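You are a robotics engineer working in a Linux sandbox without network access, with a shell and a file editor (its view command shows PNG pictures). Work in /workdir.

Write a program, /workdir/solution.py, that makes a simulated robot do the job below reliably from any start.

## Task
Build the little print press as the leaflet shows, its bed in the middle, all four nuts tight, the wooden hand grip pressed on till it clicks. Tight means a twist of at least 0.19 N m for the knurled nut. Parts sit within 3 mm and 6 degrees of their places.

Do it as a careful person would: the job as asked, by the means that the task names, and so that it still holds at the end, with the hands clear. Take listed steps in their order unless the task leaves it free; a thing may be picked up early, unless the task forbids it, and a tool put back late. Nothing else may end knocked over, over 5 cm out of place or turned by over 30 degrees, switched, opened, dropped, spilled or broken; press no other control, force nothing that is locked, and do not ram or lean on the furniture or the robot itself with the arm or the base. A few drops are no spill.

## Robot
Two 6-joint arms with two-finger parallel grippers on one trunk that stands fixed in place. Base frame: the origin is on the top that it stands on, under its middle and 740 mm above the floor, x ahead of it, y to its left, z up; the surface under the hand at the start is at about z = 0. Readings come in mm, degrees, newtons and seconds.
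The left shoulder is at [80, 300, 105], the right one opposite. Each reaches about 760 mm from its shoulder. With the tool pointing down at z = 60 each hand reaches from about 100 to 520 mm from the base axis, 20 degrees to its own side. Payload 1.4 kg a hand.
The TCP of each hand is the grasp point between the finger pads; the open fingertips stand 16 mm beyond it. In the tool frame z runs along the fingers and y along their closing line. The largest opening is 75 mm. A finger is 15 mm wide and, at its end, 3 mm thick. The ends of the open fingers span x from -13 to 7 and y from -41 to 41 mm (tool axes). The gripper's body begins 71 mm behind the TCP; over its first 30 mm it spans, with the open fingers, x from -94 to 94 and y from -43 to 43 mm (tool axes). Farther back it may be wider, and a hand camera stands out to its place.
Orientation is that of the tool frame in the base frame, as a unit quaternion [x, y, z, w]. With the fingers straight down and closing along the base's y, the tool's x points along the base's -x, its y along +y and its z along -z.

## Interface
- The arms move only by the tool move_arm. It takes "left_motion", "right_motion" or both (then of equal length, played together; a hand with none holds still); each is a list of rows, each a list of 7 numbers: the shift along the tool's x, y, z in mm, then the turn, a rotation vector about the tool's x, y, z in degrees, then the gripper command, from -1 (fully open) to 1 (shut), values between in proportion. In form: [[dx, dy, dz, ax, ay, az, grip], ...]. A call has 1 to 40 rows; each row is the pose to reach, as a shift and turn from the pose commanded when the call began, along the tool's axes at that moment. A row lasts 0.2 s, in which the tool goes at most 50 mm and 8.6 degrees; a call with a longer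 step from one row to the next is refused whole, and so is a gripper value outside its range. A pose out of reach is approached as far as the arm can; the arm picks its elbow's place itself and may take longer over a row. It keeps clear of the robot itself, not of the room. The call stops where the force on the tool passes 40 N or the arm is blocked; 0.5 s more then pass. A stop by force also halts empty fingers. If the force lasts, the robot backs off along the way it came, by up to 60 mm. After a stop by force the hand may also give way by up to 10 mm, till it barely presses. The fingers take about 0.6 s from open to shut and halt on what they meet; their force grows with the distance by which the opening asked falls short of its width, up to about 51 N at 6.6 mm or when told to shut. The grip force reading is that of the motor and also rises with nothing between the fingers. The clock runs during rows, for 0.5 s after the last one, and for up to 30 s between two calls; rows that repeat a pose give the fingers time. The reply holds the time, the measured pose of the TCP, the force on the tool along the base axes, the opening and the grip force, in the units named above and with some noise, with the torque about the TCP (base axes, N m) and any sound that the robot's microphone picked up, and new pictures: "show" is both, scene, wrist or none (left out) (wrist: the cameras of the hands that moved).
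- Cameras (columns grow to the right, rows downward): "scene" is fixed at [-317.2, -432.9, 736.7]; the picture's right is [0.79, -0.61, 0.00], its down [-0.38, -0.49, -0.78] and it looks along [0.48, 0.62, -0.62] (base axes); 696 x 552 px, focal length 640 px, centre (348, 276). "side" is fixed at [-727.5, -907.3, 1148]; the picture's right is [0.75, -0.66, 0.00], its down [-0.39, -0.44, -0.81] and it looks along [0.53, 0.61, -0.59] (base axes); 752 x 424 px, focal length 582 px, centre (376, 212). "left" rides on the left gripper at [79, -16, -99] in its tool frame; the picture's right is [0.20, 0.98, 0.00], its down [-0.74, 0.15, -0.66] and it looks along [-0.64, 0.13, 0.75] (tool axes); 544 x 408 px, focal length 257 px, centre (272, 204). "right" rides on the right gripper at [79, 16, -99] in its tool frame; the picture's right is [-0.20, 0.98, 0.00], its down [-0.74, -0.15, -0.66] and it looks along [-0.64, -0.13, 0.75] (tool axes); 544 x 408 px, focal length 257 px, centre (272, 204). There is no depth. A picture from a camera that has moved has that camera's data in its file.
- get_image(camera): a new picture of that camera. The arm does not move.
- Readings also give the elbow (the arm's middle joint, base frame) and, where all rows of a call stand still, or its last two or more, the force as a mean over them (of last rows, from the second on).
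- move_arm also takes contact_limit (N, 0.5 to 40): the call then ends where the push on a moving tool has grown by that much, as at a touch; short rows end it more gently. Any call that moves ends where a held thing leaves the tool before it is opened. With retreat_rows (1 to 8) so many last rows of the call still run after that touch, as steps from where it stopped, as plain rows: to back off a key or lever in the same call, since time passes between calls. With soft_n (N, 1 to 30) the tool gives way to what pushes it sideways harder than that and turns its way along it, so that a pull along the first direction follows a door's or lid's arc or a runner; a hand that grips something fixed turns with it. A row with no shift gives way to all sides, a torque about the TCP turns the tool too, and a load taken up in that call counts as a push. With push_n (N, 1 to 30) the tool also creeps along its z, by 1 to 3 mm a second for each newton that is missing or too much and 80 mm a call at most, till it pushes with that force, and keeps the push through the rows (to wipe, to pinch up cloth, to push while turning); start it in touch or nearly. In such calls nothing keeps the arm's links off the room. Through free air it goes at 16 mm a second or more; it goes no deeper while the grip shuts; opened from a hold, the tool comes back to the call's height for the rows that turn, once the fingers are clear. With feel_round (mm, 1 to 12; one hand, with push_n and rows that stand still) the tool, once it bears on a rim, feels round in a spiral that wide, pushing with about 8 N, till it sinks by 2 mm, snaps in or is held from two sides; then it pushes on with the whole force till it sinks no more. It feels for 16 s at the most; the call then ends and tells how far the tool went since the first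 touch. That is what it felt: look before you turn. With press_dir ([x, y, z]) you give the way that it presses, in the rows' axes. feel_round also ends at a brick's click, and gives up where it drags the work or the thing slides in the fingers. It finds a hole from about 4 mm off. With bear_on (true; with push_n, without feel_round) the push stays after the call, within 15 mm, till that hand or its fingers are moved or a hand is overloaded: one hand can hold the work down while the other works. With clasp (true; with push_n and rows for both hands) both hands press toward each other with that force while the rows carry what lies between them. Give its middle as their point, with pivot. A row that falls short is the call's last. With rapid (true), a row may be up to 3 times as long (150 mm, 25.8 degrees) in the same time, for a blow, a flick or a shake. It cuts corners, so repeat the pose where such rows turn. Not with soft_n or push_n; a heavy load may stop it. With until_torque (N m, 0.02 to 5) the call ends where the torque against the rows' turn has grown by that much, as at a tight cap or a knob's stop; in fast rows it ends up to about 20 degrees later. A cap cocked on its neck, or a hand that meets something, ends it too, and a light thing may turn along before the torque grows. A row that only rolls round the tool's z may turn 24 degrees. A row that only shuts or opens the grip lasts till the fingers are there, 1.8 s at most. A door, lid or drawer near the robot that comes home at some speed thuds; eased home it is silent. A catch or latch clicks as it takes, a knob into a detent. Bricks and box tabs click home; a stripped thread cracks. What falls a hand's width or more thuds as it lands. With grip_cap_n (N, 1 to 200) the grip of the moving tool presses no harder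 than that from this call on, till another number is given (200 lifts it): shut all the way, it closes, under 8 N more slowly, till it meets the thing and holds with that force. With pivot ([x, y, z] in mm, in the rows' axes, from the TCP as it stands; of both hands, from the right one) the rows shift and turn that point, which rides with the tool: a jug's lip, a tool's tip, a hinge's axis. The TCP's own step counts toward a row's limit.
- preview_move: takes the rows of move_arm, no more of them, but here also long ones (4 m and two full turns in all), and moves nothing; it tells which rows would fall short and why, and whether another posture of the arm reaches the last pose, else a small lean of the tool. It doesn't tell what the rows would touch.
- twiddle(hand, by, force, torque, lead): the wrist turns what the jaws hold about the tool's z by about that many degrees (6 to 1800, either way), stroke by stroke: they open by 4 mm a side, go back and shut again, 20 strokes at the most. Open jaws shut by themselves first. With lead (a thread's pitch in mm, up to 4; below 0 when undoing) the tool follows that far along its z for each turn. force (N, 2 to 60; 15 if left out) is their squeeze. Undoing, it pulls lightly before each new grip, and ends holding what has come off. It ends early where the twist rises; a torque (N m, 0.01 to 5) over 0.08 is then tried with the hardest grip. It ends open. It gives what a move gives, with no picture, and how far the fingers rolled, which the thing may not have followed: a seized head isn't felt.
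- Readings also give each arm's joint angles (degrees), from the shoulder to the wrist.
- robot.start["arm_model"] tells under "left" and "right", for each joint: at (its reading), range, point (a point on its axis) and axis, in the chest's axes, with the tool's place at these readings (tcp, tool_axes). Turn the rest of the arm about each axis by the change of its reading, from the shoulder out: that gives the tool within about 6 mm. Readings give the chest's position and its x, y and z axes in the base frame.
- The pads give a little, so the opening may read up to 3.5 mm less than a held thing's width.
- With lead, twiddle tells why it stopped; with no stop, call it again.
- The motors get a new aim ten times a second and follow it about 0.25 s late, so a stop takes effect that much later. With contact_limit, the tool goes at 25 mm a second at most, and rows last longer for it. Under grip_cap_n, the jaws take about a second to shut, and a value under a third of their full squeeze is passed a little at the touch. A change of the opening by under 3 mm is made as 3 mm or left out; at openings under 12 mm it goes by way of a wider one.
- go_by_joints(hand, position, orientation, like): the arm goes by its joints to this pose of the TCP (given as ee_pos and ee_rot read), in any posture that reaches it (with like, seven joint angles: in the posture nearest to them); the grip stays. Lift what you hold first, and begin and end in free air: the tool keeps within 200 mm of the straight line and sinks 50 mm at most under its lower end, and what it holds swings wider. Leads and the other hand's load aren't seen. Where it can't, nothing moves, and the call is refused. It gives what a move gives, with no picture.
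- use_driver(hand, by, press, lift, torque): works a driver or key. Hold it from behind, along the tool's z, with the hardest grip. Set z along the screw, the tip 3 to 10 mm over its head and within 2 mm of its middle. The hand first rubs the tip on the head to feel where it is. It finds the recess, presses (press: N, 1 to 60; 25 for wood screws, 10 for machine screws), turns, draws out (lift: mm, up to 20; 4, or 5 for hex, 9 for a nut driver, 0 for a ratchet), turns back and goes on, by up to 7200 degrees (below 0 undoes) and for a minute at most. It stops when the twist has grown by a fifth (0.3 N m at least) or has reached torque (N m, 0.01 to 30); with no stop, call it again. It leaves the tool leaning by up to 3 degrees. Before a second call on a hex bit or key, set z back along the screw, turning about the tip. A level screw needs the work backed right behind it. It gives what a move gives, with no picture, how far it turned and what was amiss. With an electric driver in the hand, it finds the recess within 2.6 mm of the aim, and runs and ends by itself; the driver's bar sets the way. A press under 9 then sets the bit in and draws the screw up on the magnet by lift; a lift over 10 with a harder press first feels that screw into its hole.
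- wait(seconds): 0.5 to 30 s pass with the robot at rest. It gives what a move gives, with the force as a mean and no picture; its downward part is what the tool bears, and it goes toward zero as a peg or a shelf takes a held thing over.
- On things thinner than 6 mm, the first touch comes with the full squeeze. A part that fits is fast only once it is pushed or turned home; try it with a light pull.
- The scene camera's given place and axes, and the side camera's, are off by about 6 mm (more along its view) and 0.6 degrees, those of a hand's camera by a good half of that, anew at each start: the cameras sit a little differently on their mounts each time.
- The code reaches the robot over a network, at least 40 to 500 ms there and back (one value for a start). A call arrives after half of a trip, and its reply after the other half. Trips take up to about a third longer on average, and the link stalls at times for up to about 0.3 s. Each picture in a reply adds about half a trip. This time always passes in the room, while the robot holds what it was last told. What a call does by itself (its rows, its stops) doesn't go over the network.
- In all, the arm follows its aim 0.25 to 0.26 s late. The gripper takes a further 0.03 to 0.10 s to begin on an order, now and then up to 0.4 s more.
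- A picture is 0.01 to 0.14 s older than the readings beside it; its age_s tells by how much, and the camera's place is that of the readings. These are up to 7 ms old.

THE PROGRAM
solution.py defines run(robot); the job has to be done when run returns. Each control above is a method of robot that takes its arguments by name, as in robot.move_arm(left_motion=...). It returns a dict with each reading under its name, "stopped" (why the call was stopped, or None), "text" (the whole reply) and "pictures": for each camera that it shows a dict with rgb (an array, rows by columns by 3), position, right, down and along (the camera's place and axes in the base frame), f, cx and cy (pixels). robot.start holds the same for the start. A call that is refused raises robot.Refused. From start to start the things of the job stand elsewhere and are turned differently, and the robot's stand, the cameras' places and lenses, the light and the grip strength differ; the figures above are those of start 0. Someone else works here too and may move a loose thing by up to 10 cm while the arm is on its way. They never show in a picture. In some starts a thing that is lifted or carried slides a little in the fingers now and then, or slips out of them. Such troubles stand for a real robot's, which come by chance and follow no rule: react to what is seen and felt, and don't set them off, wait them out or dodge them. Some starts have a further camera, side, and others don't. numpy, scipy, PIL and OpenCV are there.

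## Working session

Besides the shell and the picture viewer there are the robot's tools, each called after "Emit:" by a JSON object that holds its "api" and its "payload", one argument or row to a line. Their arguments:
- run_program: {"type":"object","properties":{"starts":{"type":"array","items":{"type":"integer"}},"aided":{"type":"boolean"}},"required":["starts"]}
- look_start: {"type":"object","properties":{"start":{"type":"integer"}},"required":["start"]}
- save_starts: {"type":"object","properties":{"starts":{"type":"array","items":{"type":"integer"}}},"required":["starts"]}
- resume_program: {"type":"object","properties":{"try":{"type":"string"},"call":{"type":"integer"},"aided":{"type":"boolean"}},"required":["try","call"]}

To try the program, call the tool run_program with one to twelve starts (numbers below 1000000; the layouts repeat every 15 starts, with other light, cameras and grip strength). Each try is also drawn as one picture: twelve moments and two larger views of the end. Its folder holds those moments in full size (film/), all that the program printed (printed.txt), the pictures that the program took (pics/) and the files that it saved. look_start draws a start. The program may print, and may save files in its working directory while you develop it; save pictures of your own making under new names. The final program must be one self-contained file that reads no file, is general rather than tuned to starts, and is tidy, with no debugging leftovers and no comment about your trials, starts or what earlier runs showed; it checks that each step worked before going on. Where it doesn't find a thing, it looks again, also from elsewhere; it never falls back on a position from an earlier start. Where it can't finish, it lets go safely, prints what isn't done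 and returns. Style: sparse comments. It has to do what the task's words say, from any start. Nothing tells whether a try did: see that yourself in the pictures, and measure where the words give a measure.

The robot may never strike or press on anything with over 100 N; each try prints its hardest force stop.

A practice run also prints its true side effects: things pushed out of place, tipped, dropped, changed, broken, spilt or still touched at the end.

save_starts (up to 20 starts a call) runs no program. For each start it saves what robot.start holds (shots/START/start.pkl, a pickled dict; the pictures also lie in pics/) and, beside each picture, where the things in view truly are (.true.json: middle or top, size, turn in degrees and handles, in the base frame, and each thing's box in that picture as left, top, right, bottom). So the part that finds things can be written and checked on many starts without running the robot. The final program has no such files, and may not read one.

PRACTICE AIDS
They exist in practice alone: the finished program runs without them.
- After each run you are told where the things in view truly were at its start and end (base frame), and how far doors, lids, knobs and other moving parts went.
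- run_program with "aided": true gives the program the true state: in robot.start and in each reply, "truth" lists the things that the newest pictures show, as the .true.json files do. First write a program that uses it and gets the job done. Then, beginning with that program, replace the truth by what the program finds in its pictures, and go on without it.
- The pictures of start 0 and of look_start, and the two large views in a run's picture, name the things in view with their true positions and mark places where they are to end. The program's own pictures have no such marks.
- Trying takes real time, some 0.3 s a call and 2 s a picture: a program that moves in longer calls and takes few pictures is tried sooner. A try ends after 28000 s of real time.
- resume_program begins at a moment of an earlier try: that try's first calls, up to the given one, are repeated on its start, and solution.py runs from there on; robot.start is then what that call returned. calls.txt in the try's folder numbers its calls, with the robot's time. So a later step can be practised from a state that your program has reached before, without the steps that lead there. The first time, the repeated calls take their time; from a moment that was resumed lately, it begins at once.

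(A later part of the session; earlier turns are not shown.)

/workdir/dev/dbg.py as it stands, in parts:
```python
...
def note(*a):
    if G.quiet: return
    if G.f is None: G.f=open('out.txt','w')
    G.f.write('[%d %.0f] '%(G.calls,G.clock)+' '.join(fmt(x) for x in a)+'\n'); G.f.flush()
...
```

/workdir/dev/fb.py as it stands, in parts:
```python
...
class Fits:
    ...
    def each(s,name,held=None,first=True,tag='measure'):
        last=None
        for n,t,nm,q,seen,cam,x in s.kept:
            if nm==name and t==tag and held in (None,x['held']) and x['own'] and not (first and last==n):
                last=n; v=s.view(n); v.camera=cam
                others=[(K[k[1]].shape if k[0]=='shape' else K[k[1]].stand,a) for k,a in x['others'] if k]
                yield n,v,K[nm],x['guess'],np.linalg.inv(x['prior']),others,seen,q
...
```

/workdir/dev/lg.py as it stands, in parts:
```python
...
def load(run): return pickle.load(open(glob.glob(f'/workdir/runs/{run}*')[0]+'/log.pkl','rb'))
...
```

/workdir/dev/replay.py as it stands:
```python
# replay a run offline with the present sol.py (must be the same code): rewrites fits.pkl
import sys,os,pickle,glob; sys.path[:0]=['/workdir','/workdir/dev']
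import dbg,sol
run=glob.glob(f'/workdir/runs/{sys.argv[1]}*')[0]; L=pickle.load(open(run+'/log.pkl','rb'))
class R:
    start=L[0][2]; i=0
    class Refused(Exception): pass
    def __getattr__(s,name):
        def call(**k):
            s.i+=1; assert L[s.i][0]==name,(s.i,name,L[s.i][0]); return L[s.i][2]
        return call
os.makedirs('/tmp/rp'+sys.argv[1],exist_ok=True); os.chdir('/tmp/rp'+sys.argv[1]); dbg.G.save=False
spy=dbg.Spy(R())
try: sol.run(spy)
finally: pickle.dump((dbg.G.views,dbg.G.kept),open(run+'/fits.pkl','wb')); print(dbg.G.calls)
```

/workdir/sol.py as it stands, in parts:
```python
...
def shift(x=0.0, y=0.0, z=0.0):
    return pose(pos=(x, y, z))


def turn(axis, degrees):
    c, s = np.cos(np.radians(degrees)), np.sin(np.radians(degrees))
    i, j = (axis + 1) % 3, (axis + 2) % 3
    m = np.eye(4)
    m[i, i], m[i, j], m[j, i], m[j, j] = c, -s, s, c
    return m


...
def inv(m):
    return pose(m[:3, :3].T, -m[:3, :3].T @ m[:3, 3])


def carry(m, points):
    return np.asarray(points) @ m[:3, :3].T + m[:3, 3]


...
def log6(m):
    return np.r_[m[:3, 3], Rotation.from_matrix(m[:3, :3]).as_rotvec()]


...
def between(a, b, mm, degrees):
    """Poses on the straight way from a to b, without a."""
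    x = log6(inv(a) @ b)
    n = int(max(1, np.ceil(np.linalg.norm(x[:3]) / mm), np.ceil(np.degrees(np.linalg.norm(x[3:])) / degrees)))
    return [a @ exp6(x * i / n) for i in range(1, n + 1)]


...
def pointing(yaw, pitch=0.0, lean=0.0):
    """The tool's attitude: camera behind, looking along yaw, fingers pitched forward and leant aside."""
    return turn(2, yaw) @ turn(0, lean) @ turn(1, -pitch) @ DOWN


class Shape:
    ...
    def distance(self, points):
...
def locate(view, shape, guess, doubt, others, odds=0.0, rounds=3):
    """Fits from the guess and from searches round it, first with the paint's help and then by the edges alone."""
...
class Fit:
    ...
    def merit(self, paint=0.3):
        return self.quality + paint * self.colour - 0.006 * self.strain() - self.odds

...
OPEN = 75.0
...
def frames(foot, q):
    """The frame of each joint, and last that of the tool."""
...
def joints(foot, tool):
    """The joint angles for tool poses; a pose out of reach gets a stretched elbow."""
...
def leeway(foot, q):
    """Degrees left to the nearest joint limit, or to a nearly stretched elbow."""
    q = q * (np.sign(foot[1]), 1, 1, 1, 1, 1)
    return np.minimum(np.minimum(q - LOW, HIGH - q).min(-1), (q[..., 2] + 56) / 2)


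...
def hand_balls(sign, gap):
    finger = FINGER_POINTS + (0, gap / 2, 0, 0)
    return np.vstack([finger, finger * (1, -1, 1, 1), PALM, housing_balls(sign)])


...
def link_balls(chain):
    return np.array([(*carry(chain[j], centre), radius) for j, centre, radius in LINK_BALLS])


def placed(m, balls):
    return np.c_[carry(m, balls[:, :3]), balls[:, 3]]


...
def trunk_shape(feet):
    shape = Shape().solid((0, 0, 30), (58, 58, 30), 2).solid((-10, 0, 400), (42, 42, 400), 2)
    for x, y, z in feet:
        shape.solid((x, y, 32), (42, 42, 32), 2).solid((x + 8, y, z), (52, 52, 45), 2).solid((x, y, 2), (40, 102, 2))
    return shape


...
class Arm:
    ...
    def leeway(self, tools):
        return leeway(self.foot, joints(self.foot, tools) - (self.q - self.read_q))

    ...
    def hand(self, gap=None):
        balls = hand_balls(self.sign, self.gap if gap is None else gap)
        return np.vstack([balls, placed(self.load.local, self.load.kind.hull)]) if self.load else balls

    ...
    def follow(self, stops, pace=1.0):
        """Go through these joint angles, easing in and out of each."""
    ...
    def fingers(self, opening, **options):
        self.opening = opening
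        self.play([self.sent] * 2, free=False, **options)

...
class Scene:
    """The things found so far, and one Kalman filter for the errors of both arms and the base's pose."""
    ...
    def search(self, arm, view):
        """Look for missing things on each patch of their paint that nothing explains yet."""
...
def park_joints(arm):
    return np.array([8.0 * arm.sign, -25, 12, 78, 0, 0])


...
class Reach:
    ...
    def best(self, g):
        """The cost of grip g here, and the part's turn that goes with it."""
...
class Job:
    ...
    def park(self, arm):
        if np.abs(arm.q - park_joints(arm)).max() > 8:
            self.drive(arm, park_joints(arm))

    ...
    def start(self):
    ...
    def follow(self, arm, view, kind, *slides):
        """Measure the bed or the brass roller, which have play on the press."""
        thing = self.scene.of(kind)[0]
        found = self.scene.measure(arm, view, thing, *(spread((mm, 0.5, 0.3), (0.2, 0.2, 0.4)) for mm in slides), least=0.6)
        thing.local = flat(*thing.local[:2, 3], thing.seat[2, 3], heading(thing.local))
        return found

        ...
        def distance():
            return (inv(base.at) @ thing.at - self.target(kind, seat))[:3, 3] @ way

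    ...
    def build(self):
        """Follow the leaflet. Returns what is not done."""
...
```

```bash
cd /workdir && cat > /tmp/t.py <<'E'
import sys,time; sys.path[:0]=['/workdir/dev']
from fb import *
F=Fits(sys.argv[1])
for name,held in (('nut',True),('hand grip',True)):
  t0=time.time(); c=0; qs=[]
  for n,v,k,g,D,o,seen,q in F.each(name,held):
    f=max(locate(v,k.shape,g,D,o),key=lambda f:f.merit(.05)); c+=1; qs.append((q,f.quality)); d=log6(inv(seen)@f.seen)[:3]
    if f.quality<.72: print(name,n,'q %.2f -> %.2f c %.2f'%(q,f.quality,f.colour),d.round(1))
  print(name,c,np.mean(qs,0),(time.time()-t0)/c)
E
export OMP_NUM_THREADS=1; python /tmp/t.py 025_start48; sed -i "s#finally: pickle.dump((dbg.G.views,dbg.G.kept),open(run+'/fits.pkl','wb')); print#finally: len(sys.argv)>2 and pickle.dump((dbg.G.views,dbg.G.kept),open(run+'/fits.pkl','wb')); print#" dev/replay.py; python dev/replay.py 025_start47 2>&1 | tail -4; python dev/bed.py 024_start32 024_start33 2>&1 | tail
```

```text
nut 129 q 0.64 -> 0.63 c 0.38 [ 0.4  0.1 -0.3]
nut 56 [0.67 0.89] 0.14174531613077437
hand grip 3 [0.91 0.91] 0.19714728991190592
  File "/workdir/dev/replay.py", line 10, in call
    s.i+=1; assert L[s.i][0]==name,(s.i,name,L[s.i][0]); return L[s.i][2]
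                   ^^^^^^^^^^^^^^^
AssertionError: (20, 'move_arm', 'wait')
024_start32 18 views 14s last 18 
024_start33 18 views 21s last 14 MISS yoke[169. 438.]
```

Emit:
{"api": "run_program", "payload": {
  "starts": [45,46,49,50]
}}

```text
start 45: the program ran to its end; ended at 1996 s after 1160 calls; force stops 0; side effects: none; picture: runs/026_start45/film.png
truly, at the start (base frame, mm): press base middle [228.0, 177.0, 55.0], turned -38.0 degrees; short bearing block middle [472.0, 516.0, 11.0], turned -27.0 degrees; short bearing block middle [438.0, 357.0, 11.0], turned 109.0 degrees; tall bearing block middle [223.0, 540.0, 19.0], turned 27.0 degrees; tall bearing block middle [268.0, 354.0, 19.0], turned 97.0 degrees; yoke middle [313.0, 669.0, 10.0], turned -159.0 degrees; yoke middle [255.0, 443.0, 10.0], turned -19.0 degrees; plain steel roller middle [225.0, -15.0, 22.0], turned 90.0 degrees; brass drive roller middle [285.0, -25.0, 22.0], turned 90.0 degrees; white guide roller middle [358.0, 1.0, 11.0], turned 54.0 degrees; white guide roller middle [390.0, -15.0, 21.0], turned 90.0 degrees; press bed middle [370.0, 510.0, 17.0], turned 0.0 degrees; lino block middle [106.0, 473.0, 4.0], turned -6.0 degrees; knurled nut middle [600.0, -161.0, 8.0], turned -23.0 degrees; knurled nut middle [143.0, -82.0, 8.0], turned 162.0 degrees; knurled nut middle [461.0, -111.0, 8.0], turned -164.0 degrees
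truly, at the end (base frame, mm): press base middle [228.0, 178.0, 55.0], turned -38.0 degrees; short bearing block middle [187.0, 210.0, 25.0], turned 142.0 degrees; short bearing block middle [270.0, 145.0, 25.0], turned 142.0 degrees; tall bearing block middle [188.0, 210.0, 55.0], turned 142.0 degrees; tall bearing block middle [269.0, 145.0, 55.0], turned -38.0 degrees; yoke middle [188.0, 210.0, 85.0], turned 142.0 degrees; yoke middle [269.0, 145.0, 85.0], turned 142.0 degrees; plain steel roller middle [228.0, 179.0, 31.0], turned -65.0 degrees; brass drive roller middle [235.0, 172.0, 70.0], turned -129.0 degrees; white guide roller middle [268.0, 229.0, 38.0], turned 154.0 degrees; white guide roller middle [188.0, 127.0, 38.0], turned 164.0 degrees; press bed middle [229.0, 178.0, 48.0], turned 142.0 degrees; lino block middle [228.0, 178.0, 53.0], turned 142.0 degrees; knurled nut middle [204.0, 232.0, 102.0], turned 37.0 degrees; knurled nut middle [286.0, 168.0, 102.0], turned 32.0 degrees; knurled nut middle [170.0, 188.0, 102.0], turned -114.0 degrees
Trouble: the yoke has slid in the fingers.
Trouble: the base is not where it was.
The press is built.

start 46: the program ran to its end; ended at 750 s after 425 calls; force stops 0; side effects: none; picture: runs/026_start46/film.png
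truly, at the start (base frame, mm): press base middle [199.0, -79.0, 55.0], turned -83.0 degrees; short bearing block middle [357.0, -84.0, 11.0], turned 68.0 degrees; short bearing block middle [280.0, 62.0, 11.0], turned -63.0 degrees; tall bearing block middle [-32.0, 271.0, 19.0], turned -145.0 degrees; tall bearing block middle [390.0, 223.0, 19.0], turned -30.0 degrees; yoke middle [161.0, 64.0, 10.0], turned -41.0 degrees; yoke middle [241.0, 437.0, 10.0], turned -58.0 degrees; plain steel roller middle [175.0, -265.0, 22.0], turned 90.0 degrees; brass drive roller middle [235.0, -275.0, 22.0], turned 90.0 degrees; white guide roller middle [274.0, -252.0, 11.0], turned -171.0 degrees; white guide roller middle [315.0, -249.0, 11.0], turned 167.0 degrees; press bed middle [315.0, 268.0, 17.0], turned -3.0 degrees; lino block middle [342.0, 134.0, 4.0], turned 63.0 degrees; knurled nut middle [367.0, -532.0, 8.0], turned -56.0 degrees; knurled nut middle [36.0, -423.0, 8.0], turned -10.0 degrees; knurled nut middle [433.0, -429.0, 8.0], turned -107.0 degrees
truly, at the end (base frame, mm): press base middle [199.0, -79.0, 55.0], turned -83.0 degrees; short bearing block middle [205.0, -132.0, 25.0], turned 97.0 degrees; short bearing block middle [193.0, -27.0, 25.0], turned -83.0 degrees; tall bearing block middle [-32.0, 271.0, 19.0], turned -145.0 degrees; tall bearing block middle [193.0, -27.0, 55.0], turned -83.0 degrees; yoke middle [161.0, 64.0, 10.0], turned -41.0 degrees; yoke middle [241.0, 437.0, 10.0], turned -58.0 degrees; plain steel roller middle [199.0, -79.0, 31.0], turned -84.0 degrees; brass drive roller middle [235.0, -275.0, 22.0], turned 90.0 degrees; white guide roller middle [134.0, -87.0, 38.0], turned 6.0 degrees; white guide roller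 middle [263.0, -72.0, 38.0], turned -172.0 degrees; press bed middle [200.0, -78.0, 48.0], turned -83.0 degrees; lino block middle [200.0, -78.0, 53.0], turned 97.0 degrees; knurled nut middle [367.0, -532.0, 8.0], turned -56.0 degrees; knurled nut middle [36.0, -423.0, 8.0], turned -10.0 degrees; knurled nut middle [433.0, -429.0, 8.0], turned -107.0 degrees
Trouble: the fingers met something on the way to the tall bearing block.
Trouble: the arm was stopped on its way.
Trouble: the arm was stopped on its way.
Trouble: the arm was stopped on its way.
Trouble: the arm was stopped on its way.
Trouble: the arm was stopped on its way.
Trouble: the arm was stopped on its way.
Trouble: the arm was stopped on its way.
Trouble: the arm was stopped on its way.
Trouble: the arm was stopped on its way.
Trouble: the arm was stopped on its way.
Not done: tall bearing block, brass roller, yoke, nut, hand grip

start 49: the program ran to its end; ended at 343 s after 124 calls; force stops 0; side effects: none; picture: runs/026_start49/film.png
truly, at the start (base frame, mm): press base middle [300.0, 113.0, 55.0], turned -89.0 degrees; short bearing block middle [166.0, 216.0, 11.0], turned 22.0 degrees; short bearing block middle [406.0, 293.0, 11.0], turned 176.0 degrees; tall bearing block middle [82.0, 515.0, 19.0], turned 112.0 degrees; tall bearing block middle [205.0, 463.0, 19.0], turned 173.0 degrees; yoke middle [186.0, 361.0, 10.0], turned 66.0 degrees; yoke middle [445.0, 436.0, 10.0], turned -173.0 degrees; plain steel roller middle [225.0, -65.0, 22.0], turned 90.0 degrees; brass drive roller middle [285.0, -75.0, 22.0], turned 90.0 degrees; white guide roller middle [326.0, -79.0, 11.0], turned -50.0 degrees; white guide roller middle [366.0, -59.0, 11.0], turned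 4.0 degrees; press bed middle [376.0, 458.0, 17.0], turned 1.0 degrees; lino block middle [243.0, 261.0, 4.0], turned 99.0 degrees; knurled nut middle [157.0, 81.0, 8.0], turned -75.0 degrees; knurled nut middle [500.0, -274.0, 8.0], turned -81.0 degrees; knurled nut middle [72.0, -50.0, 8.0], turned 65.0 degrees
truly, at the end (base frame, mm): press base middle [300.0, 113.0, 55.0], turned -89.0 degrees; short bearing block middle [304.0, 60.0, 120.0], turned -87.0 degrees; short bearing block middle [469.0, 232.0, 8.0], turned 176.0 degrees; tall bearing block middle [82.0, 515.0, 19.0], turned 112.0 degrees; tall bearing block middle [205.0, 463.0, 19.0], turned 173.0 degrees; yoke middle [186.0, 361.0, 10.0], turned 66.0 degrees; yoke middle [445.0, 436.0, 10.0], turned -173.0 degrees; plain steel roller middle [225.0, -65.0, 22.0], turned 90.0 degrees; brass drive roller middle [285.0, -75.0, 22.0], turned 90.0 degrees; white guide roller middle [326.0, -79.0, 11.0], turned -50.0 degrees; white guide roller middle [366.0, -59.0, 11.0], turned 4.0 degrees; press bed middle [376.0, 458.0, 17.0], turned 1.0 degrees; lino block middle [243.0, 261.0, 4.0], turned 99.0 degrees; knurled nut middle [157.0, 81.0, 8.0], turned -75.0 degrees; knurled nut middle [500.0, -274.0, 8.0], turned -81.0 degrees; knurled nut middle [72.0, -50.0, 8.0], turned 65.0 degrees
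Trouble: the short bearing block has slipped.
Trouble: the short bearing block has slid in the fingers.
Trouble: no place to put the short bearing block down.
Trouble: no place to put the short bearing block down.
Trouble: no way to take the short bearing block to its place.
Trouble: no way to take the short bearing block to its place.
Trouble: no way to take the short bearing block to its place.
Trouble: no way to take the short bearing block to its place.
Trouble: no way to take the short bearing block to its place.
Trouble: no way to take the short bearing block to its place.
Trouble: no way to take the short bearing block to its place.
Trouble: no way to take the short bearing block to its place.
Trouble: no way to take the short bearing block to its place.
Not done: short bearing block, white guide roller, steel roller, bed, lino block, tall bearing block, brass roller, yoke, nut, hand grip

start 50: the program ran to its end; ended at 269 s after 157 calls; force stops 0; side effects: none; picture: runs/026_start50/film.png
truly, at the start (base frame, mm): press base middle [295.0, 100.0, 55.0], turned -90.0 degrees; short bearing block middle [385.0, -18.0, 11.0], turned 68.0 degrees; short bearing block middle [95.0, 426.0, 11.0], turned -103.0 degrees; tall bearing block middle [228.0, 282.0, 19.0], turned -84.0 degrees; tall bearing block middle [239.0, 397.0, 19.0], turned 98.0 degrees; yoke middle [275.0, 235.0, 10.0], turned -96.0 degrees; yoke middle [166.0, 526.0, 10.0], turned 59.0 degrees; plain steel roller middle [225.0, -115.0, 22.0], turned 90.0 degrees; brass drive roller middle [285.0, -125.0, 22.0], turned 90.0 degrees; white guide roller middle [323.0, -110.0, 11.0], turned 96.0 degrees; white guide roller middle [363.0, -112.0, 11.0], turned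 -175.0 degrees; press bed middle [370.0, 410.0, 17.0], turned 0.0 degrees; lino block middle [359.0, 262.0, 4.0], turned 176.0 degrees; knurled nut middle [321.0, -261.0, 8.0], turned 162.0 degrees; knurled nut middle [474.0, -99.0, 8.0], turned -21.0 degrees; knurled nut middle [179.0, -348.0, 8.0], turned -96.0 degrees
truly, at the end (base frame, mm): press base middle [295.0, 100.0, 55.0], turned -90.0 degrees; short bearing block middle [295.0, 152.0, 25.0], turned 90.0 degrees; short bearing block middle [95.0, 426.0, 11.0], turned -103.0 degrees; tall bearing block middle [228.0, 282.0, 19.0], turned -84.0 degrees; tall bearing block middle [239.0, 397.0, 19.0], turned 98.0 degrees; yoke middle [275.0, 235.0, 10.0], turned -96.0 degrees; yoke middle [166.0, 526.0, 10.0], turned 59.0 degrees; plain steel roller middle [225.0, -115.0, 22.0], turned 90.0 degrees; brass drive roller middle [285.0, -125.0, 22.0], turned 90.0 degrees; white guide roller middle [323.0, -110.0, 11.0], turned 96.0 degrees; white guide roller middle [363.0, -112.0, 11.0], turned -175.0 degrees; press bed middle [370.0, 410.0, 17.0], turned 0.0 degrees; lino block middle [359.0, 262.0, 4.0], turned 176.0 degrees; knurled nut middle [321.0, -261.0, 8.0], turned 162.0 degrees; knurled nut middle [474.0, -99.0, 8.0], turned -21.0 degrees; knurled nut middle [179.0, -348.0, 8.0], turned -96.0 degrees
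Trouble: the fingers met something on the way to the short bearing block.
Trouble: the fingers met something on the way to the short bearing block.
Trouble: the fingers met something on the way to the short bearing block.
Trouble: the fingers met something on the way to the short bearing block.
Trouble: the fingers met something on the way to the short bearing block.
Trouble: the fingers met something on the way to the short bearing block.
Trouble: the fingers met something on the way to the short bearing block.
Trouble: the fingers met something on the way to the short bearing block.
Trouble: the fingers met something on the way to the short bearing block.
Trouble: the fingers met something on the way to the short bearing block.
Trouble: the fingers met something on the way to the short bearing block.
Not done: short bearing block, white guide roller, steel roller, bed, lino block, tall bearing block, brass roller, yoke, nut, hand grip
```

```bash
cd /workdir; awk -F'[][ ]' '$2>=85 && $2<=112' runs/026_start50/out.txt | grep -v "anew" | cut -c1-250 | tail -24; echo; grep -n "TROUBLE" runs/026_start46/out.txt | head -3; awk -F'[][ ]' '$2>=335 && $2<=372' runs/026_start46/out.txt | grep -v "anew" | cut -c1-250 | tail -30
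```

```text
[96 191] TROUBLE the fingers met something on the way to the short bearing block
[96 191] PLAN short bearing block left cost 2.82 from [ 99.88 425.7    0.02] to [299.85  44.88  14.1 ] grip [ 5.41  0.   27.4 ] 15.00 True 0
[99 193] view 21 left tcp [ 88.36 428.88  95.18] gap 74.50 q [ 77. -33.  43.  80. -13.  91.]
[99 193]    measure short bearing block q 0.84 c 0.90 s 1.00 [100.8 425.3   0.3] yaw 166.8 far 211
[99 193]    learn short bearing block d [-0.95  0.16  0.31] [ 0.03 -0.06 -0.28] strain 0.2
[99 193]    measure tall bearing block q 0.95 c 0.82 s 1.00 [245.2 394.5  -0.2] yaw 7.2 far 320
[99 193]    learn tall bearing block d [ 1.03 -1.05 -0.23] [ 0.09  0.21 -0.3 ] strain 0.4
[99 193]    measure yoke q 0.94 c 0.98 s 0.72 [173.3 524.3   0.4] yaw 148.5 far 275
[99 193]    learn yoke d [-0.7   0.35  0.44] [-0.14 -0.08 -0.01] strain 0.3
[100 195]   stop left None [-0.7  1.4  0.1] ["left hand out of reach, approached as far as the arm can: row 3 (row 3: the arm would meet the robot's body; short by 10.0 mm and 0.0 degrees)"]
[102 198]   stop left None [0.2 0.5 0.1] ["left hand out of reach, approached as far as the arm can: row 2 (row 2: the arm would meet the robot's body; short by 9.0 mm and 0.0 degrees)"]
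[103 199] TROUBLE the fingers met something on the way to the short bearing block
[103 199] PLAN short bearing block left cost 2.82 from [100.92 425.29   0.02] to [299.93  44.93  14.1 ] grip [ 5.41  0.   27.4 ] 15.00 True 0
[106 202] view 22 left tcp [ 87.93 428.02  95.1 ] gap 74.90 q [ 77. -33.  44.  80. -13.  92.]
[106 202]    measure short bearing block q 0.87 c 0.90 s 1.00 [ 99.9 426.    0.3] yaw 166.9 far 211
[106 202]    learn short bearing block d [ 1.2  -0.49  0.25] [-0.03  0.02  0.13] strain 0.2
[106 202]    measure tall bearing block q 0.95 c 0.83 s 1.00 [244.3 395.6  -0.4] yaw 7.4 far 320
[106 202]    learn tall bearing block d [-0.47  0.99 -0.38] [0.29 0.19 0.15] strain 0.6
[106 202]    measure yoke q 0.95 c 0.98 s 0.75 [172.4 524.9   0.3] yaw 148.7 far 275
[106 202]    learn yoke d [1.21 0.21 0.35] [-0.1  -0.24  0.21] strain 0.3
[107 204]   stop left None [-1.4  0.6  1.3] ["left hand out of reach, approached as far as the arm can: row 3 (row 3: the arm would meet the robot's body; short by 11.0 mm and 0.0 degrees)"]
[110 207]   stop left None [ 0.1 -0.2 -0.6] ["left hand out of reach, approached as far as the arm can: row 1 (row 1: the arm would meet the robot's body; short by 8.0 mm and 0.0 degrees)"]
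[111 209] TROUBLE the fingers met something on the way to the short bearing block
[111 209] PLAN short bearing block left cost 2.82 from [100.02 425.92   0.02] to [299.89  44.9   14.1 ] grip [ 5.41  0.   27.4 ] 15.00 True 0

497:[363 634] TROUBLE the fingers met something on the way to the tall bearing block
505:[369 644] TROUBLE the arm was stopped on its way
513:[375 654] TROUBLE the arm was stopped on its way
[337 568] view 66 left tcp [343.36 427.2  154.54] gap 74.60 q [ 16. -15.  27.  44.  22. -24.]
[341 576] view 67 right tcp [   5.34 -553.72  154.6 ] gap 74.50 q [-79.  -3.  18.  81. -22. -92.]
[345 584] view 68 left tcp [333.18 469.22 154.69] gap 74.60 q [13.  4. 11. 61. 35. 16.]
[349 594] view 69 right tcp [ 263.4  -723.64  160.97] gap 74.50 q [-63.  21. -14.  59. -18.  98.]
[349 594]    learn nut d [1.56 3.02 3.36] [ 0.03 -2.39  0.  ] strain 1.8
[349 594] found nut [ 242.5  -886.07    0.  ] -0.02 
[352 599] view 70 right tcp [ 103.27 -434.49  190.2 ] gap 74.50 q [-93. -38.  27.  80.  14.  21.]
[352 599]    learn nut d [0.84 0.82 2.46] [ 0.76 -0.6   0.  ] strain 0.5
[352 599] found nut [  40.04 -421.      0.  ] -0.01 
[356 610] view 71 left tcp [-19.7  161.32 199.8 ] gap 74.60 q [-100.  -41.   28.   82.   -3.  -79.]
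[356 610]    learn tall bearing block d [-0.08  0.89  3.47] [ 1.46  0.54 -0.01] strain 6.8
[356 610] found tall bearing block [-27.38 271.38   0.04] 124.85 
[356 610] PLAN tall bearing block left cost 6.29 from [-27.38 271.38   0.04] to [250.  60.   0.] grip [-0.  0. 32.] 0.00 False 1
[360 629] view 72 left tcp [-58.95 250.38  97.93] gap 74.60 q [-167.  -12.   34.   86.   -6.   68.]
[360 629]    measure tall bearing block q 0.96 c 0.87 s 1.00 [-29.6 267.9   4.4] yaw 124.5 far 215
[360 629]    learn tall bearing block d [-1.63  3.81  4.4 ] [ 1.14  0.13 -0.32] strain 12.3
[362 632]   stop left stopped in row 3 (left hand): the force on the tool changed by as much as was asked; the commanded pose now lies on the row's line, as far along as the tool got [ 0.1  0.8 -0.7] []
[363 634] TROUBLE the fingers met something on the way to the tall bearing block
[363 634] PLAN tall bearing block left cost 6.09 from [-27.41 269.77   0.08] to [250.  60.   0.] grip [14.61  0.   38.89] 8.00 False 1
[364 640]   stop left stopped in row 4 (left hand): the arm was blocked (arm near the robot's body); the commanded pose is now the measured one [ 0.2 -1.  -0.1] []
[365 641]   stop left None [ 0.6 -0.3 -0.3] ['left hand out of reach, approached as far as the arm can: row 2 (row 2: joint 4 at its end (1 is at the shoulder); short by 7.0 mm and 0.0 degrees)']
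[366 642]   stop left None [ 0.2 -1.1  1.3] ["left hand out of reach, approached as far as the arm can: row 2 (row 2: the arm would meet the robot's body; short by 4.0 mm and 2.0 degrees)"]
[367 642]   stop left None [ 1.3  0.7 -0.5] ['left hand out of reach, approached as far as the arm can: row 1 (row 1: joint 4 at its end (1 is at the shoulder); short by 4.0 mm and 0.0 degrees)']
[368 643]   stop left None [0.9 0.5 0.2] ["left hand out of reach, approached as far as the arm can: row 2 (row 2: the arm would meet the robot's body; short by 8.0 mm and 3.0 degrees)"]
[369 644]   stop left None [0.  0.3 0.3] ['left hand out of reach, approached as far as the arm can: row 1 (row 1: joint 4 at its end (1 is at the shoulder); short by 6.0 mm and 0.0 degrees)']
[369 644] TROUBLE the arm was stopped on its way
[369 644] PLAN tall bearing block left cost 6.09 from [-27.41 269.77   0.08] to [250.  60.   0.] grip [14.61  0.   38.89] 8.00 False 1
[370 650]   stop left None [-1.   0.4  0.5] ["left hand out of reach, approached as far as the arm can: row 1 (row 1: the arm would meet the robot's body; short by 3.0 mm and 1.0 degrees)"]
[371 651]   stop left None [0.4 0.1 0.4] ['left hand out of reach, approached as far as the arm can: row 1 (row 1: joint 4 at its end (1 is at the shoulder); short by 5.0 mm and 0.0 degrees)']
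[372 652]   stop left None [-0.5 -0.9  0.1] ["left hand out of reach, approached as far as the arm can: row 1 (row 1: the arm would meet the robot's body; short by 4.0 mm and 1.0 degrees)"]
```

```bash
cd /workdir && cat > dev/exp.py <<'E'
import dbg,sol,pickle
from dbg import note
from sol import *
def rows_to(arm,qs):
    out=[]
    for q in qs:
        x=log6(inv(arm.read)@frames(arm.foot,q)[-1]); out.append(np.r_[x[:3],np.degrees(x[3:]),-1].tolist())
    return out
def fresh(spy):
    sc=Scene(spy)
    for arm in sc.arms: arm.follow([arm.q,park_joints(arm)])
    arm=sc.arms[0]
    for g in ([77,-33,43,80,-13,91],[77,-33,55,68,-13,91],[77,-38,65,62,-13,91],[0,-38,65,62,-13,91],[0,-38,65,62,0,0],[-167,-12,48,72,-6,68],[-100,-8,-8,75,0,0]):
        g=np.array(g,float); s=arm.read_q
        t=time.time()
        note(g,spy.preview_move(left_motion=rows_to(arm,[g]))['text'],time.time()-t)
        t=time.time()
        r=spy.preview_move(left_motion=rows_to(arm,[s+(g-s)*t for t in np.linspace(0,1,21)[1:]]))
        note(g,r['text'],list(r),time.time()-t)
import time
def resumed(job):
    note('LEFT',job.build())
    for arm in job.scene.arms: job.park(arm)
E
```

```text
(no output)
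```

Emit:
{"api": "run_program", "payload": {
  "starts": [50]
}}

```text
start 50: the program ran to its end; ended at 9 s after 16 calls; force stops 0; side effects: none; picture: runs/027_start50/film.png
truly, at the start (base frame, mm): press base middle [295.0, 100.0, 55.0], turned -90.0 degrees; short bearing block middle [385.0, -18.0, 11.0], turned 68.0 degrees; short bearing block middle [95.0, 426.0, 11.0], turned -103.0 degrees; tall bearing block middle [228.0, 282.0, 19.0], turned -84.0 degrees; tall bearing block middle [239.0, 397.0, 19.0], turned 98.0 degrees; yoke middle [275.0, 235.0, 10.0], turned -96.0 degrees; yoke middle [166.0, 526.0, 10.0], turned 59.0 degrees; plain steel roller middle [225.0, -115.0, 22.0], turned 90.0 degrees; brass drive roller middle [285.0, -125.0, 22.0], turned 90.0 degrees; white guide roller middle [323.0, -110.0, 11.0], turned 96.0 degrees; white guide roller middle [363.0, -112.0, 11.0], turned -175.0 degrees; press bed middle [370.0, 410.0, 17.0], turned 0.0 degrees; lino block middle [359.0, 262.0, 4.0], turned 176.0 degrees; knurled nut middle [321.0, -261.0, 8.0], turned 162.0 degrees; knurled nut middle [474.0, -99.0, 8.0], turned -21.0 degrees; knurled nut middle [179.0, -348.0, 8.0], turned -96.0 degrees
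truly, at the end (base frame, mm): press base middle [295.0, 100.0, 55.0], turned -90.0 degrees; short bearing block middle [385.0, -18.0, 11.0], turned 68.0 degrees; short bearing block middle [95.0, 426.0, 11.0], turned -103.0 degrees; tall bearing block middle [228.0, 282.0, 19.0], turned -84.0 degrees; tall bearing block middle [239.0, 397.0, 19.0], turned 98.0 degrees; yoke middle [275.0, 235.0, 10.0], turned -96.0 degrees; yoke middle [166.0, 526.0, 10.0], turned 59.0 degrees; plain steel roller middle [225.0, -115.0, 22.0], turned 90.0 degrees; brass drive roller middle [285.0, -125.0, 22.0], turned 90.0 degrees; white guide roller middle [323.0, -110.0, 11.0], turned 96.0 degrees; white guide roller middle [363.0, -112.0, 11.0], turned -175.0 degrees; press bed middle [370.0, 410.0, 17.0], turned 0.0 degrees; lino block middle [359.0, 262.0, 4.0], turned 176.0 degrees; knurled nut middle [321.0, -261.0, 8.0], turned 162.0 degrees; knurled nut middle [474.0, -99.0, 8.0], turned -21.0 degrees; knurled nut middle [179.0, -348.0, 8.0], turned -96.0 degrees
```

```bash
cd /workdir && cut -c1-900 runs/027_start50/out.txt
```

```text
[3 6] [ 77. -33.  43.  80. -13.  91.] every row is in reach 0.32
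[4 6] [ 77. -33.  43.  80. -13.  91.] every row is in reach ['stopped', 'text', 'every row is in reach', 'pictures'] 0.14
[5 6] [ 77. -33.  55.  68. -13.  91.] left hand would fall short: row 1 (row 1: the arm would meet the robot's body; short by 70.0 mm and 6.0 degrees; no clear posture reaches the last pose from here) 0.15
[6 6] [ 77. -33.  55.  68. -13.  91.] left hand would fall short: row 18, 19, 20 (row 18: the arm would meet the robot's body; short by 14.0 mm and 1.0 degrees; no clear posture reaches the last pose from here) ['stopped', 'text', 'left hand would fall short', 'pictures'] 0.18
[7 6] [ 77. -38.  65.  62. -13.  91.] left hand would fall short: row 1 (row 1: the arm would meet the robot's body; short by 106.0 mm and 9.0 degrees; no clear posture reaches the last pose from here) 0.14
[8 6] [ 77. -38.  65.  62. -13.  91.] left hand would fall short: row 16, 17, 18, 19, 20 (row 16: the arm would meet the robot's body; short by 15.0 mm and 1.0 degrees; no clear posture reaches the last pose from here) ['stopped', 'text', 'left hand would fall short', 'pictures'] 0.17
[9 6] [  0. -38.  65.  62. -13.  91.] left hand would fall short: row 1 (row 1: the arm would meet the robot's body; short by 71.0 mm and 31.0 degrees; no clear posture reaches the last pose from here; it does with the tool turned by [1.0, 29.0, -7.0] degrees about the base axes) 0.16
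[10 6] [  0. -38.  65.  62. -13.  91.] left hand would fall short: row 16, 17, 18, 19, 20 (row 16: the arm would meet the robot's body; short by 13.0 mm and 6.0 degrees; no clear posture reaches the last pose from here; it does with the tool turned by [1.0, 29.0, -7.0] degrees about the base axes) ['stopped', 'text', 'left hand would fall short', 'pictures'] 0.18
[11 6] [  0. -38.  65.  62.   0.   0.] left hand would fall short: row 1 (row 1: the arm would meet the robot's body; short by 111.0 mm and 11.0 degrees; no clear posture reaches the last pose from here) 0.14
[12 6] [  0. -38.  65.  62.   0.   0.] left hand would fall short: row 12, 13, 14, 15, 16, 17, 18, 19, 20 (row 12: the arm would meet the robot's body; short by 5.0 mm and 1.0 degrees; no clear posture reaches the last pose from here) ['stopped', 'text', 'left hand would fall short', 'pictures'] 0.22
[13 6] [-167.  -12.   48.   72.   -6.   68.] left hand would fall short: row 1 (row 1: the arm would meet the robot's body; short by 223.0 mm and 74.0 degrees; another posture of the arm reaches the last pose) 0.16
[14 6] [-167.  -12.   48.   72.   -6.   68.] left hand would fall short: row 15, 16, 17, 18, 19, 20 (row 15: joint 6 at its end (1 is at the shoulder); short by 14.0 mm and 187.0 degrees; another posture of the arm reaches the last pose) ['stopped', 'text', 'left hand would fall short', 'pictures'] 0.29
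[15 6] [-100.   -8.   -8.   75.    0.    0.] every row is in reach 0.12
[16 6] [-100.   -8.   -8.   75.    0.    0.] every row is in reach ['stopped', 'text', 'every row is in reach', 'pictures'] 0.14
```

```bash
cd /workdir && cat > dev/exp.py <<'E'
import dbg,sol,pickle,re
from dbg import note
from sol import *
def rows_to(arm,tools,grip):
    out=[]
    for t in tools:
        x=log6(inv(arm.read)@t); out.append(np.r_[x[:3],np.degrees(x[3:]),grip].tolist())
    return out
def fresh(spy):
    sc=Scene(spy); data=[]; rng=np.random.default_rng(int(re.search(r'start(\d+)',__import__('os').getcwd()).group(1)))
    for arm in sc.arms: arm.follow([arm.q,park_joints(arm)])
    arm=sc.arms[0]
    while len(data)<1300:
        if len(data)==1000 and arm.opening==OPEN: arm.fingers(25)
        a=rng.uniform(-165,140); u=np.array([np.cos(np.radians(a)),np.sin(np.radians(a)),0])
        att=pointing(a+rng.uniform(-115,115),rng.uniform(-35,45),rng.uniform(-20,20))
        p=arm.foot*(1,1,0)+u*rng.uniform(30,130)+(0,0,rng.uniform(15,140))
        if rng.random()<.2:
            p=np.array([*rng.normal(0,35,2),rng.uniform(15,200)]); u=(arm.foot-p)*(1,1,0); u=u/np.linalg.norm(u); u=turn(2,rng.uniform(-80,80))[:3,:3]@u
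        end=shift(*p)@att; start=shift(*(u*130+(0,0,rng.uniform(0,50))))@end
        tools=[start]+between(start,end,4.8,90)[:29]; qs=joints(arm.foot,np.array(tools)); ok=leeway(arm.foot,qs)>1.5
        n=np.argmin(ok) if not ok.all() else len(ok)
        if n<12 or np.abs(np.diff(qs[:n],axis=0)).max()>12: continue
        s=arm.read_q; pre=[frames(arm.foot,s+(qs[0]-s)*t)[-1] for t in np.linspace(0,1,11)[1:-1]]
        try: r=spy.r.preview_move(left_motion=rows_to(arm,pre+tools[:n],1-2*arm.opening/OPEN))['text']
        except spy.Refused as e: note(e); continue
        data.append((joints(arm.foot,np.array(pre+tools[:n])),r,arm.opening))
    pickle.dump(data,open('guard.pkl','wb'))
def resumed(job):
    note('LEFT',job.build())
    for arm in job.scene.arms: job.park(arm)
E
```

```text
(no output)
```

Emit:
{"api": "run_program", "payload": {
  "starts": [50,49]
}}

```text
start 50: the program ran to its end; ended at 256 s after 1303 calls; force stops 0; side effects: none; picture: runs/028_start50/film.png
truly, at the start (base frame, mm): press base middle [295.0, 100.0, 55.0], turned -90.0 degrees; short bearing block middle [385.0, -18.0, 11.0], turned 68.0 degrees; short bearing block middle [95.0, 426.0, 11.0], turned -103.0 degrees; tall bearing block middle [228.0, 282.0, 19.0], turned -84.0 degrees; tall bearing block middle [239.0, 397.0, 19.0], turned 98.0 degrees; yoke middle [275.0, 235.0, 10.0], turned -96.0 degrees; yoke middle [166.0, 526.0, 10.0], turned 59.0 degrees; plain steel roller middle [225.0, -115.0, 22.0], turned 90.0 degrees; brass drive roller middle [285.0, -125.0, 22.0], turned 90.0 degrees; white guide roller middle [323.0, -110.0, 11.0], turned 96.0 degrees; white guide roller middle [363.0, -112.0, 11.0], turned -175.0 degrees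; press bed middle [370.0, 410.0, 17.0], turned 0.0 degrees; lino block middle [359.0, 262.0, 4.0], turned 176.0 degrees; knurled nut middle [321.0, -261.0, 8.0], turned 162.0 degrees; knurled nut middle [474.0, -99.0, 8.0], turned -21.0 degrees; knurled nut middle [179.0, -348.0, 8.0], turned -96.0 degrees
truly, at the end (base frame, mm): press base middle [295.0, 100.0, 55.0], turned -90.0 degrees; short bearing block middle [385.0, -18.0, 11.0], turned 68.0 degrees; short bearing block middle [95.0, 426.0, 11.0], turned -103.0 degrees; tall bearing block middle [228.0, 282.0, 19.0], turned -84.0 degrees; tall bearing block middle [239.0, 397.0, 19.0], turned 98.0 degrees; yoke middle [275.0, 235.0, 10.0], turned -96.0 degrees; yoke middle [166.0, 526.0, 10.0], turned 59.0 degrees; plain steel roller middle [225.0, -115.0, 22.0], turned 90.0 degrees; brass drive roller middle [285.0, -125.0, 22.0], turned 90.0 degrees; white guide roller middle [323.0, -110.0, 11.0], turned 96.0 degrees; white guide roller middle [363.0, -112.0, 11.0], turned -175.0 degrees; press bed middle [370.0, 410.0, 17.0], turned 0.0 degrees; lino block middle [359.0, 262.0, 4.0], turned 176.0 degrees; knurled nut middle [321.0, -261.0, 8.0], turned 162.0 degrees; knurled nut middle [474.0, -99.0, 8.0], turned -21.0 degrees; knurled nut middle [179.0, -348.0, 8.0], turned -96.0 degrees

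start 49: the program ran to its end; ended at 177 s after 1303 calls; force stops 0; side effects: none; picture: runs/028_start49/film.png
truly, at the start (base frame, mm): press base middle [300.0, 113.0, 55.0], turned -89.0 degrees; short bearing block middle [166.0, 216.0, 11.0], turned 22.0 degrees; short bearing block middle [406.0, 293.0, 11.0], turned 176.0 degrees; tall bearing block middle [82.0, 515.0, 19.0], turned 112.0 degrees; tall bearing block middle [205.0, 463.0, 19.0], turned 173.0 degrees; yoke middle [186.0, 361.0, 10.0], turned 66.0 degrees; yoke middle [445.0, 436.0, 10.0], turned -173.0 degrees; plain steel roller middle [225.0, -65.0, 22.0], turned 90.0 degrees; brass drive roller middle [285.0, -75.0, 22.0], turned 90.0 degrees; white guide roller middle [326.0, -79.0, 11.0], turned -50.0 degrees; white guide roller middle [366.0, -59.0, 11.0], turned 4.0 degrees; press bed middle [376.0, 458.0, 17.0], turned 1.0 degrees; lino block middle [243.0, 261.0, 4.0], turned 99.0 degrees; knurled nut middle [157.0, 81.0, 8.0], turned -75.0 degrees; knurled nut middle [500.0, -274.0, 8.0], turned -81.0 degrees; knurled nut middle [72.0, -50.0, 8.0], turned 65.0 degrees
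truly, at the end (base frame, mm): press base middle [300.0, 113.0, 55.0], turned -89.0 degrees; short bearing block middle [166.0, 216.0, 11.0], turned 22.0 degrees; short bearing block middle [406.0, 293.0, 11.0], turned 176.0 degrees; tall bearing block middle [82.0, 515.0, 19.0], turned 112.0 degrees; tall bearing block middle [205.0, 463.0, 19.0], turned 173.0 degrees; yoke middle [186.0, 361.0, 10.0], turned 66.0 degrees; yoke middle [445.0, 436.0, 10.0], turned -173.0 degrees; plain steel roller middle [225.0, -65.0, 22.0], turned 90.0 degrees; brass drive roller middle [285.0, -75.0, 22.0], turned 90.0 degrees; white guide roller middle [326.0, -79.0, 11.0], turned -50.0 degrees; white guide roller middle [366.0, -59.0, 11.0], turned 4.0 degrees; press bed middle [376.0, 458.0, 17.0], turned 1.0 degrees; lino block middle [243.0, 261.0, 4.0], turned 99.0 degrees; knurled nut middle [157.0, 81.0, 8.0], turned -75.0 degrees; knurled nut middle [500.0, -274.0, 8.0], turned -81.0 degrees; knurled nut middle [72.0, -50.0, 8.0], turned 65.0 degrees
```

```bash
cd /workdir && cat > dev/guard.py <<'E'
import sys,pickle,re; sys.path[:0]=['/workdir','/workdir/dev']
import dbg; from sol import *
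foot=np.array([60.,300,105])
D=sum((pickle.load(open(f'/workdir/runs/028_start{s}/guard.pkl','rb')) for s in (49,50)),[])
B=[];FREE=[];why=collections.Counter()
for qs,r,op in D:
    m=re.search(r'\(row (\d+): ([^;]*);',r)
    if not m: why['ok']+=1; FREE.append((qs[-1],op)); continue
    i=int(m.group(1))-1; why[m.group(2)[:30],i>10]+=1
    if 'body' in m.group(2) and i>10: B.append((qs[i-1],qs[i],op))
def feats(q,op):
    chain=frames(foot,q); hand=placed(chain[-1],hand_balls(1,op)); links=link_balls(chain)
    own=carry(inv(chain[1]),hand[:,:3]); own[:,2]-=np.clip(own[:,2],0,264)
    d=np.linalg.norm(own,axis=1)-hand[:,3]-40; t=trunk_shape([foot]).distance(hand[:,:3])-hand[:,3]
    return d.min(),t.min(),trunk_shape([foot]).distance(links[:,:3]).min()
if __name__=='__main__':
    print(why,len(B))
    X=np.array([(*feats(a,op),*frames(foot,a)[-1][:3,3],*a,op) for a,b,op in B]); near=np.linalg.norm(X[:,3:5]-foot[:2],axis=1)<np.linalg.norm(X[:,3:5],axis=1)
    print('foot',near.sum(),np.percentile(np.minimum(X[near,0],X[near,1]),[0,5,25,50,75,95,100]))
    print('mast',(~near).sum(),np.percentile(X[~near,1],[0,5,25,50,75,95,100]) if (~near).any() else 0)
    F=np.array([(*feats(a,op),*frames(foot,a)[-1][:3,3]) for a,op in FREE]); nf=np.linalg.norm(F[:,3:5]-foot[:2],axis=1)<np.linalg.norm(F[:,3:5],axis=1)
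    print('free foot',np.percentile(F[nf,:2].min(1),[0,5,25,50]),'free mast',np.percentile(F[~nf,1],[0,5,25,50]))
    for lo in range(-120,120,30):
        s=near&(X[:,11]>=lo)&(X[:,11]<lo+30); print(lo,s.sum(),np.percentile(X[s,0],[5,25,50,75,95]))
E
python dev/guard.py
```

```text
Counter({("the arm would meet the robot's", True): 1441, ("the arm would meet the robot's", False): 557, 'ok': 488, ('joint 6 at its end (1 is at th', False): 63, ('joint 4 at its end (1 is at th', False): 40, ('joint 4, 6 at its end (1 is at', False): 11}) 1441
foot 1275 [-28.59 -15.86  -8.1   -0.87   7.38  27.8   51.25]
mast 166 [-54.23 -45.25 -35.9  -20.93  -6.69  14.18  42.27]
free foot [-25.74 -10.04  -1.47   5.82] free mast [-51.26 -46.67 -38.3  -23.95]
-120 57 [ 0.96  5.06  7.93 11.29 27.35]
-90 142 [ 0.55  4.59  8.01 10.87 34.26]
-60 197 [-0.62  5.25  7.32 15.93 42.94]
-30 217 [-14.49  -8.58  -2.49   7.41  27.4 ]
0 258 [-16.82 -13.53  -6.05  -2.28   6.78]
30 208 [-4.28  1.88  7.18 17.94 39.12]
60 150 [-1.16  5.32  7.25 11.15 32.55]
90 46 [ 3.16  5.81  8.52 19.3  34.81]
```

```bash
cd /workdir && cat > /tmp/g2.py <<'E'
import sys; sys.path[:0]=['/workdir','/workdir/dev']
from guard import *
from scipy.optimize import least_squares
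def prep(qs):
    ch=[frames(foot,q) for q in qs]; return np.array([c[-1] for c in ch]),np.array([c[1] for c in ch]),np.array([c[0] for c in ch])
B=[b for b in B if np.linalg.norm(frames(foot,b[0])[-1][:2,3]-foot[:2])<np.linalg.norm(frames(foot,b[0])[-1][:2,3])]
T,S,J=prep([(a+b)/2 for a,b,op in B]); OP=np.array([b[2] for b in B])
iS=np.linalg.inv(S)@T; iJ=np.linalg.inv(J)@T
def model(p,K,detail=False):
    hs=p[8:].reshape(K,4); P=np.c_[hs[:,:3],np.ones(K)].T
    a=(iS@P)[:,:3]; b=(iJ@P)[:,:3]
    a=a-np.array([p[0],0,0])[:,None]; a[:,2]-=np.clip(a[:,2],p[1],264)
    d1=np.linalg.norm(a,axis=1)-40-hs[:,3]
    b1=b.copy(); b1[:,2]-=np.clip(b1[:,2],-105,p[2]); d2=np.linalg.norm(b1,axis=1)-p[3]-hs[:,3]
    b2=b-np.array([p[4],0,p[5]])[:,None]; b2[:,1]-=np.clip(b2[:,1],-p[6],p[6]); d3=np.linalg.norm(b2,axis=1)-p[7]-hs[:,3]
    d=np.stack([d1,d2,d3],1)
    return d if detail else d.min((1,2))
rng=np.random.default_rng(int(sys.argv[1])); best=None
for it in range(12):
    H=np.array([(0,45,8,10),(0,-45,8,10),(-85,40,-75,20),(-85,-40,-75,20),(0,45,-70,20),(0,-45,-70,20),(85,-17,-107,35),(-44,0,-130,40),(-44,0,-200,40)],float)
    K=len(H); p0=np.r_[0,0,-40,45,20,0,10,50,H.ravel()]; p=p0+rng.normal(0,8,len(p0))
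    r=least_squares(lambda p:np.r_[model(p,K),(p-p0)*.03],p,loss='soft_l1',f_scale=2,max_nfev=40)
    if best is None or r.cost<best.cost: best=r
p=best.x; d=model(p,K,True); e=d.min((1,2)); print(best.cost,p[:8].round(),np.percentile(e,[0,1,5,25,50,75,95,99,100]))
w=d.reshape(len(d),-1).argmin(1)
for k in range(K): print(p[8:].reshape(K,4)[k].round(),[int((w==j*K+k).sum()) for j in range(3)],'gap effect %.1f'%(np.median(e[(w%K==k)&(OP<50)])-np.median(e[(w%K==k)&(OP>50)])) if (w%K==k).sum()>20 else '')
for i in np.argsort(-e)[:12]: print(e[i].round(),B[i][0].round(),OP[i],T[i][:3,3].round())
E
export OMP_NUM_THREADS=1; python /tmp/g2.py 0 > /tmp/a 2>&1 & python /tmp/g2.py 1 > /tmp/b 2>&1; wait; cat /tmp/a; head -11 /tmp/b
```

```text
3078.6855819075445 [159.  -1. -59. 175.  90. 109.  -0.  43.] [-14.52  -5.77  -3.98  -1.58  -0.06   1.55   4.97  10.5   20.78]
[ -33.   13. -134.  -32.] [179, 14, 9] gap effect -0.5
[ -38.  -12. -133.  -34.] [159, 2, 8] gap effect 0.9
[-124.   -5. -108.   -9.] [1, 9, 0] 
[ -45.    3. -139.  -35.] [119, 0, 3] gap effect 0.7
[ -46.    5. -162.  -36.] [203, 0, 10] gap effect 0.7
[ -40.   -8. -164.  -35.] [138, 0, 10] gap effect 0.7
[ -14.   -5. -151.  -34.] [237, 1, 0] gap effect -0.5
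[ -68.    2. -171.  -23.] [146, 0, 10] gap effect 0.5
[ -28.  -16. -230.  -34.] [17, 0, 0] 
21.0 [90.  8. 35. 73.  8. 36.] 75.0 [ 13. 440.  45.]
20.0 [-86.  10.  37.  68.  -1.  35.] 75.0 [ 91. 159.  26.]
18.0 [-99.   1.  27.  85.  20.   7.] 25.0 [ 98. 156. 113.]
17.0 [-60.  11.  37.  71. -16. -27.] 75.0 [ 70. 152.  41.]
17.0 [-76.  -3.  37.  73.  -5.  55.] 75.0 [115. 164.  57.]
15.0 [65.  6. 36. 73. 18. 27.] 75.0 [ 54. 450.  60.]
15.0 [103.  16.  35.  76.   1.  33.] 25.0 [  9. 409.  37.]
13.0 [-81.   8.  36.  77.   9.  47.] 75.0 [134. 184.  54.]
13.0 [104.  -1.  36.  75.   4. -70.] 75.0 [ 53. 454.  55.]
12.0 [64.  1. 36. 77.  5. 57.] 75.0 [ 74. 444.  63.]
12.0 [-80.  -7.  43.  65. -10.  46.] 75.0 [ 88. 157.  39.]
11.0 [-61.   3.  39.  69.  -3.  34.] 75.0 [138. 192.  38.]
1062.2286003942138 [ -13.  264. -101.    9.  119. -178.  -88. -101.] [-3.48 -2.47 -1.63 -0.67 -0.13  0.56  3.2   5.98  8.99]
[-15. -14.  19. -70.] [0, 0, 0] 
[-24. -30.  31. -44.] [0, 0, 0] 
[-78.  19. -75.   8.] [0, 0, 0] 
[-60. -76. -77.  68.] [0, 0, 0] 
[ -44.   -0. -239.  224.] [1275, 0, 0] gap effect -0.1
[ -5.  14. -76. -62.] [0, 0, 0] 
[-23.  28. -68.  56.] [0, 0, 0] 
[ -46.   -4. -131.   31.] [0, 0, 0] 
[ -47.   -2. -203.   40.] [0, 0, 0] 
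9.0 [-22. -24.  51.  47. -36.  35.] 75.0 [197. 161.  60.]
```

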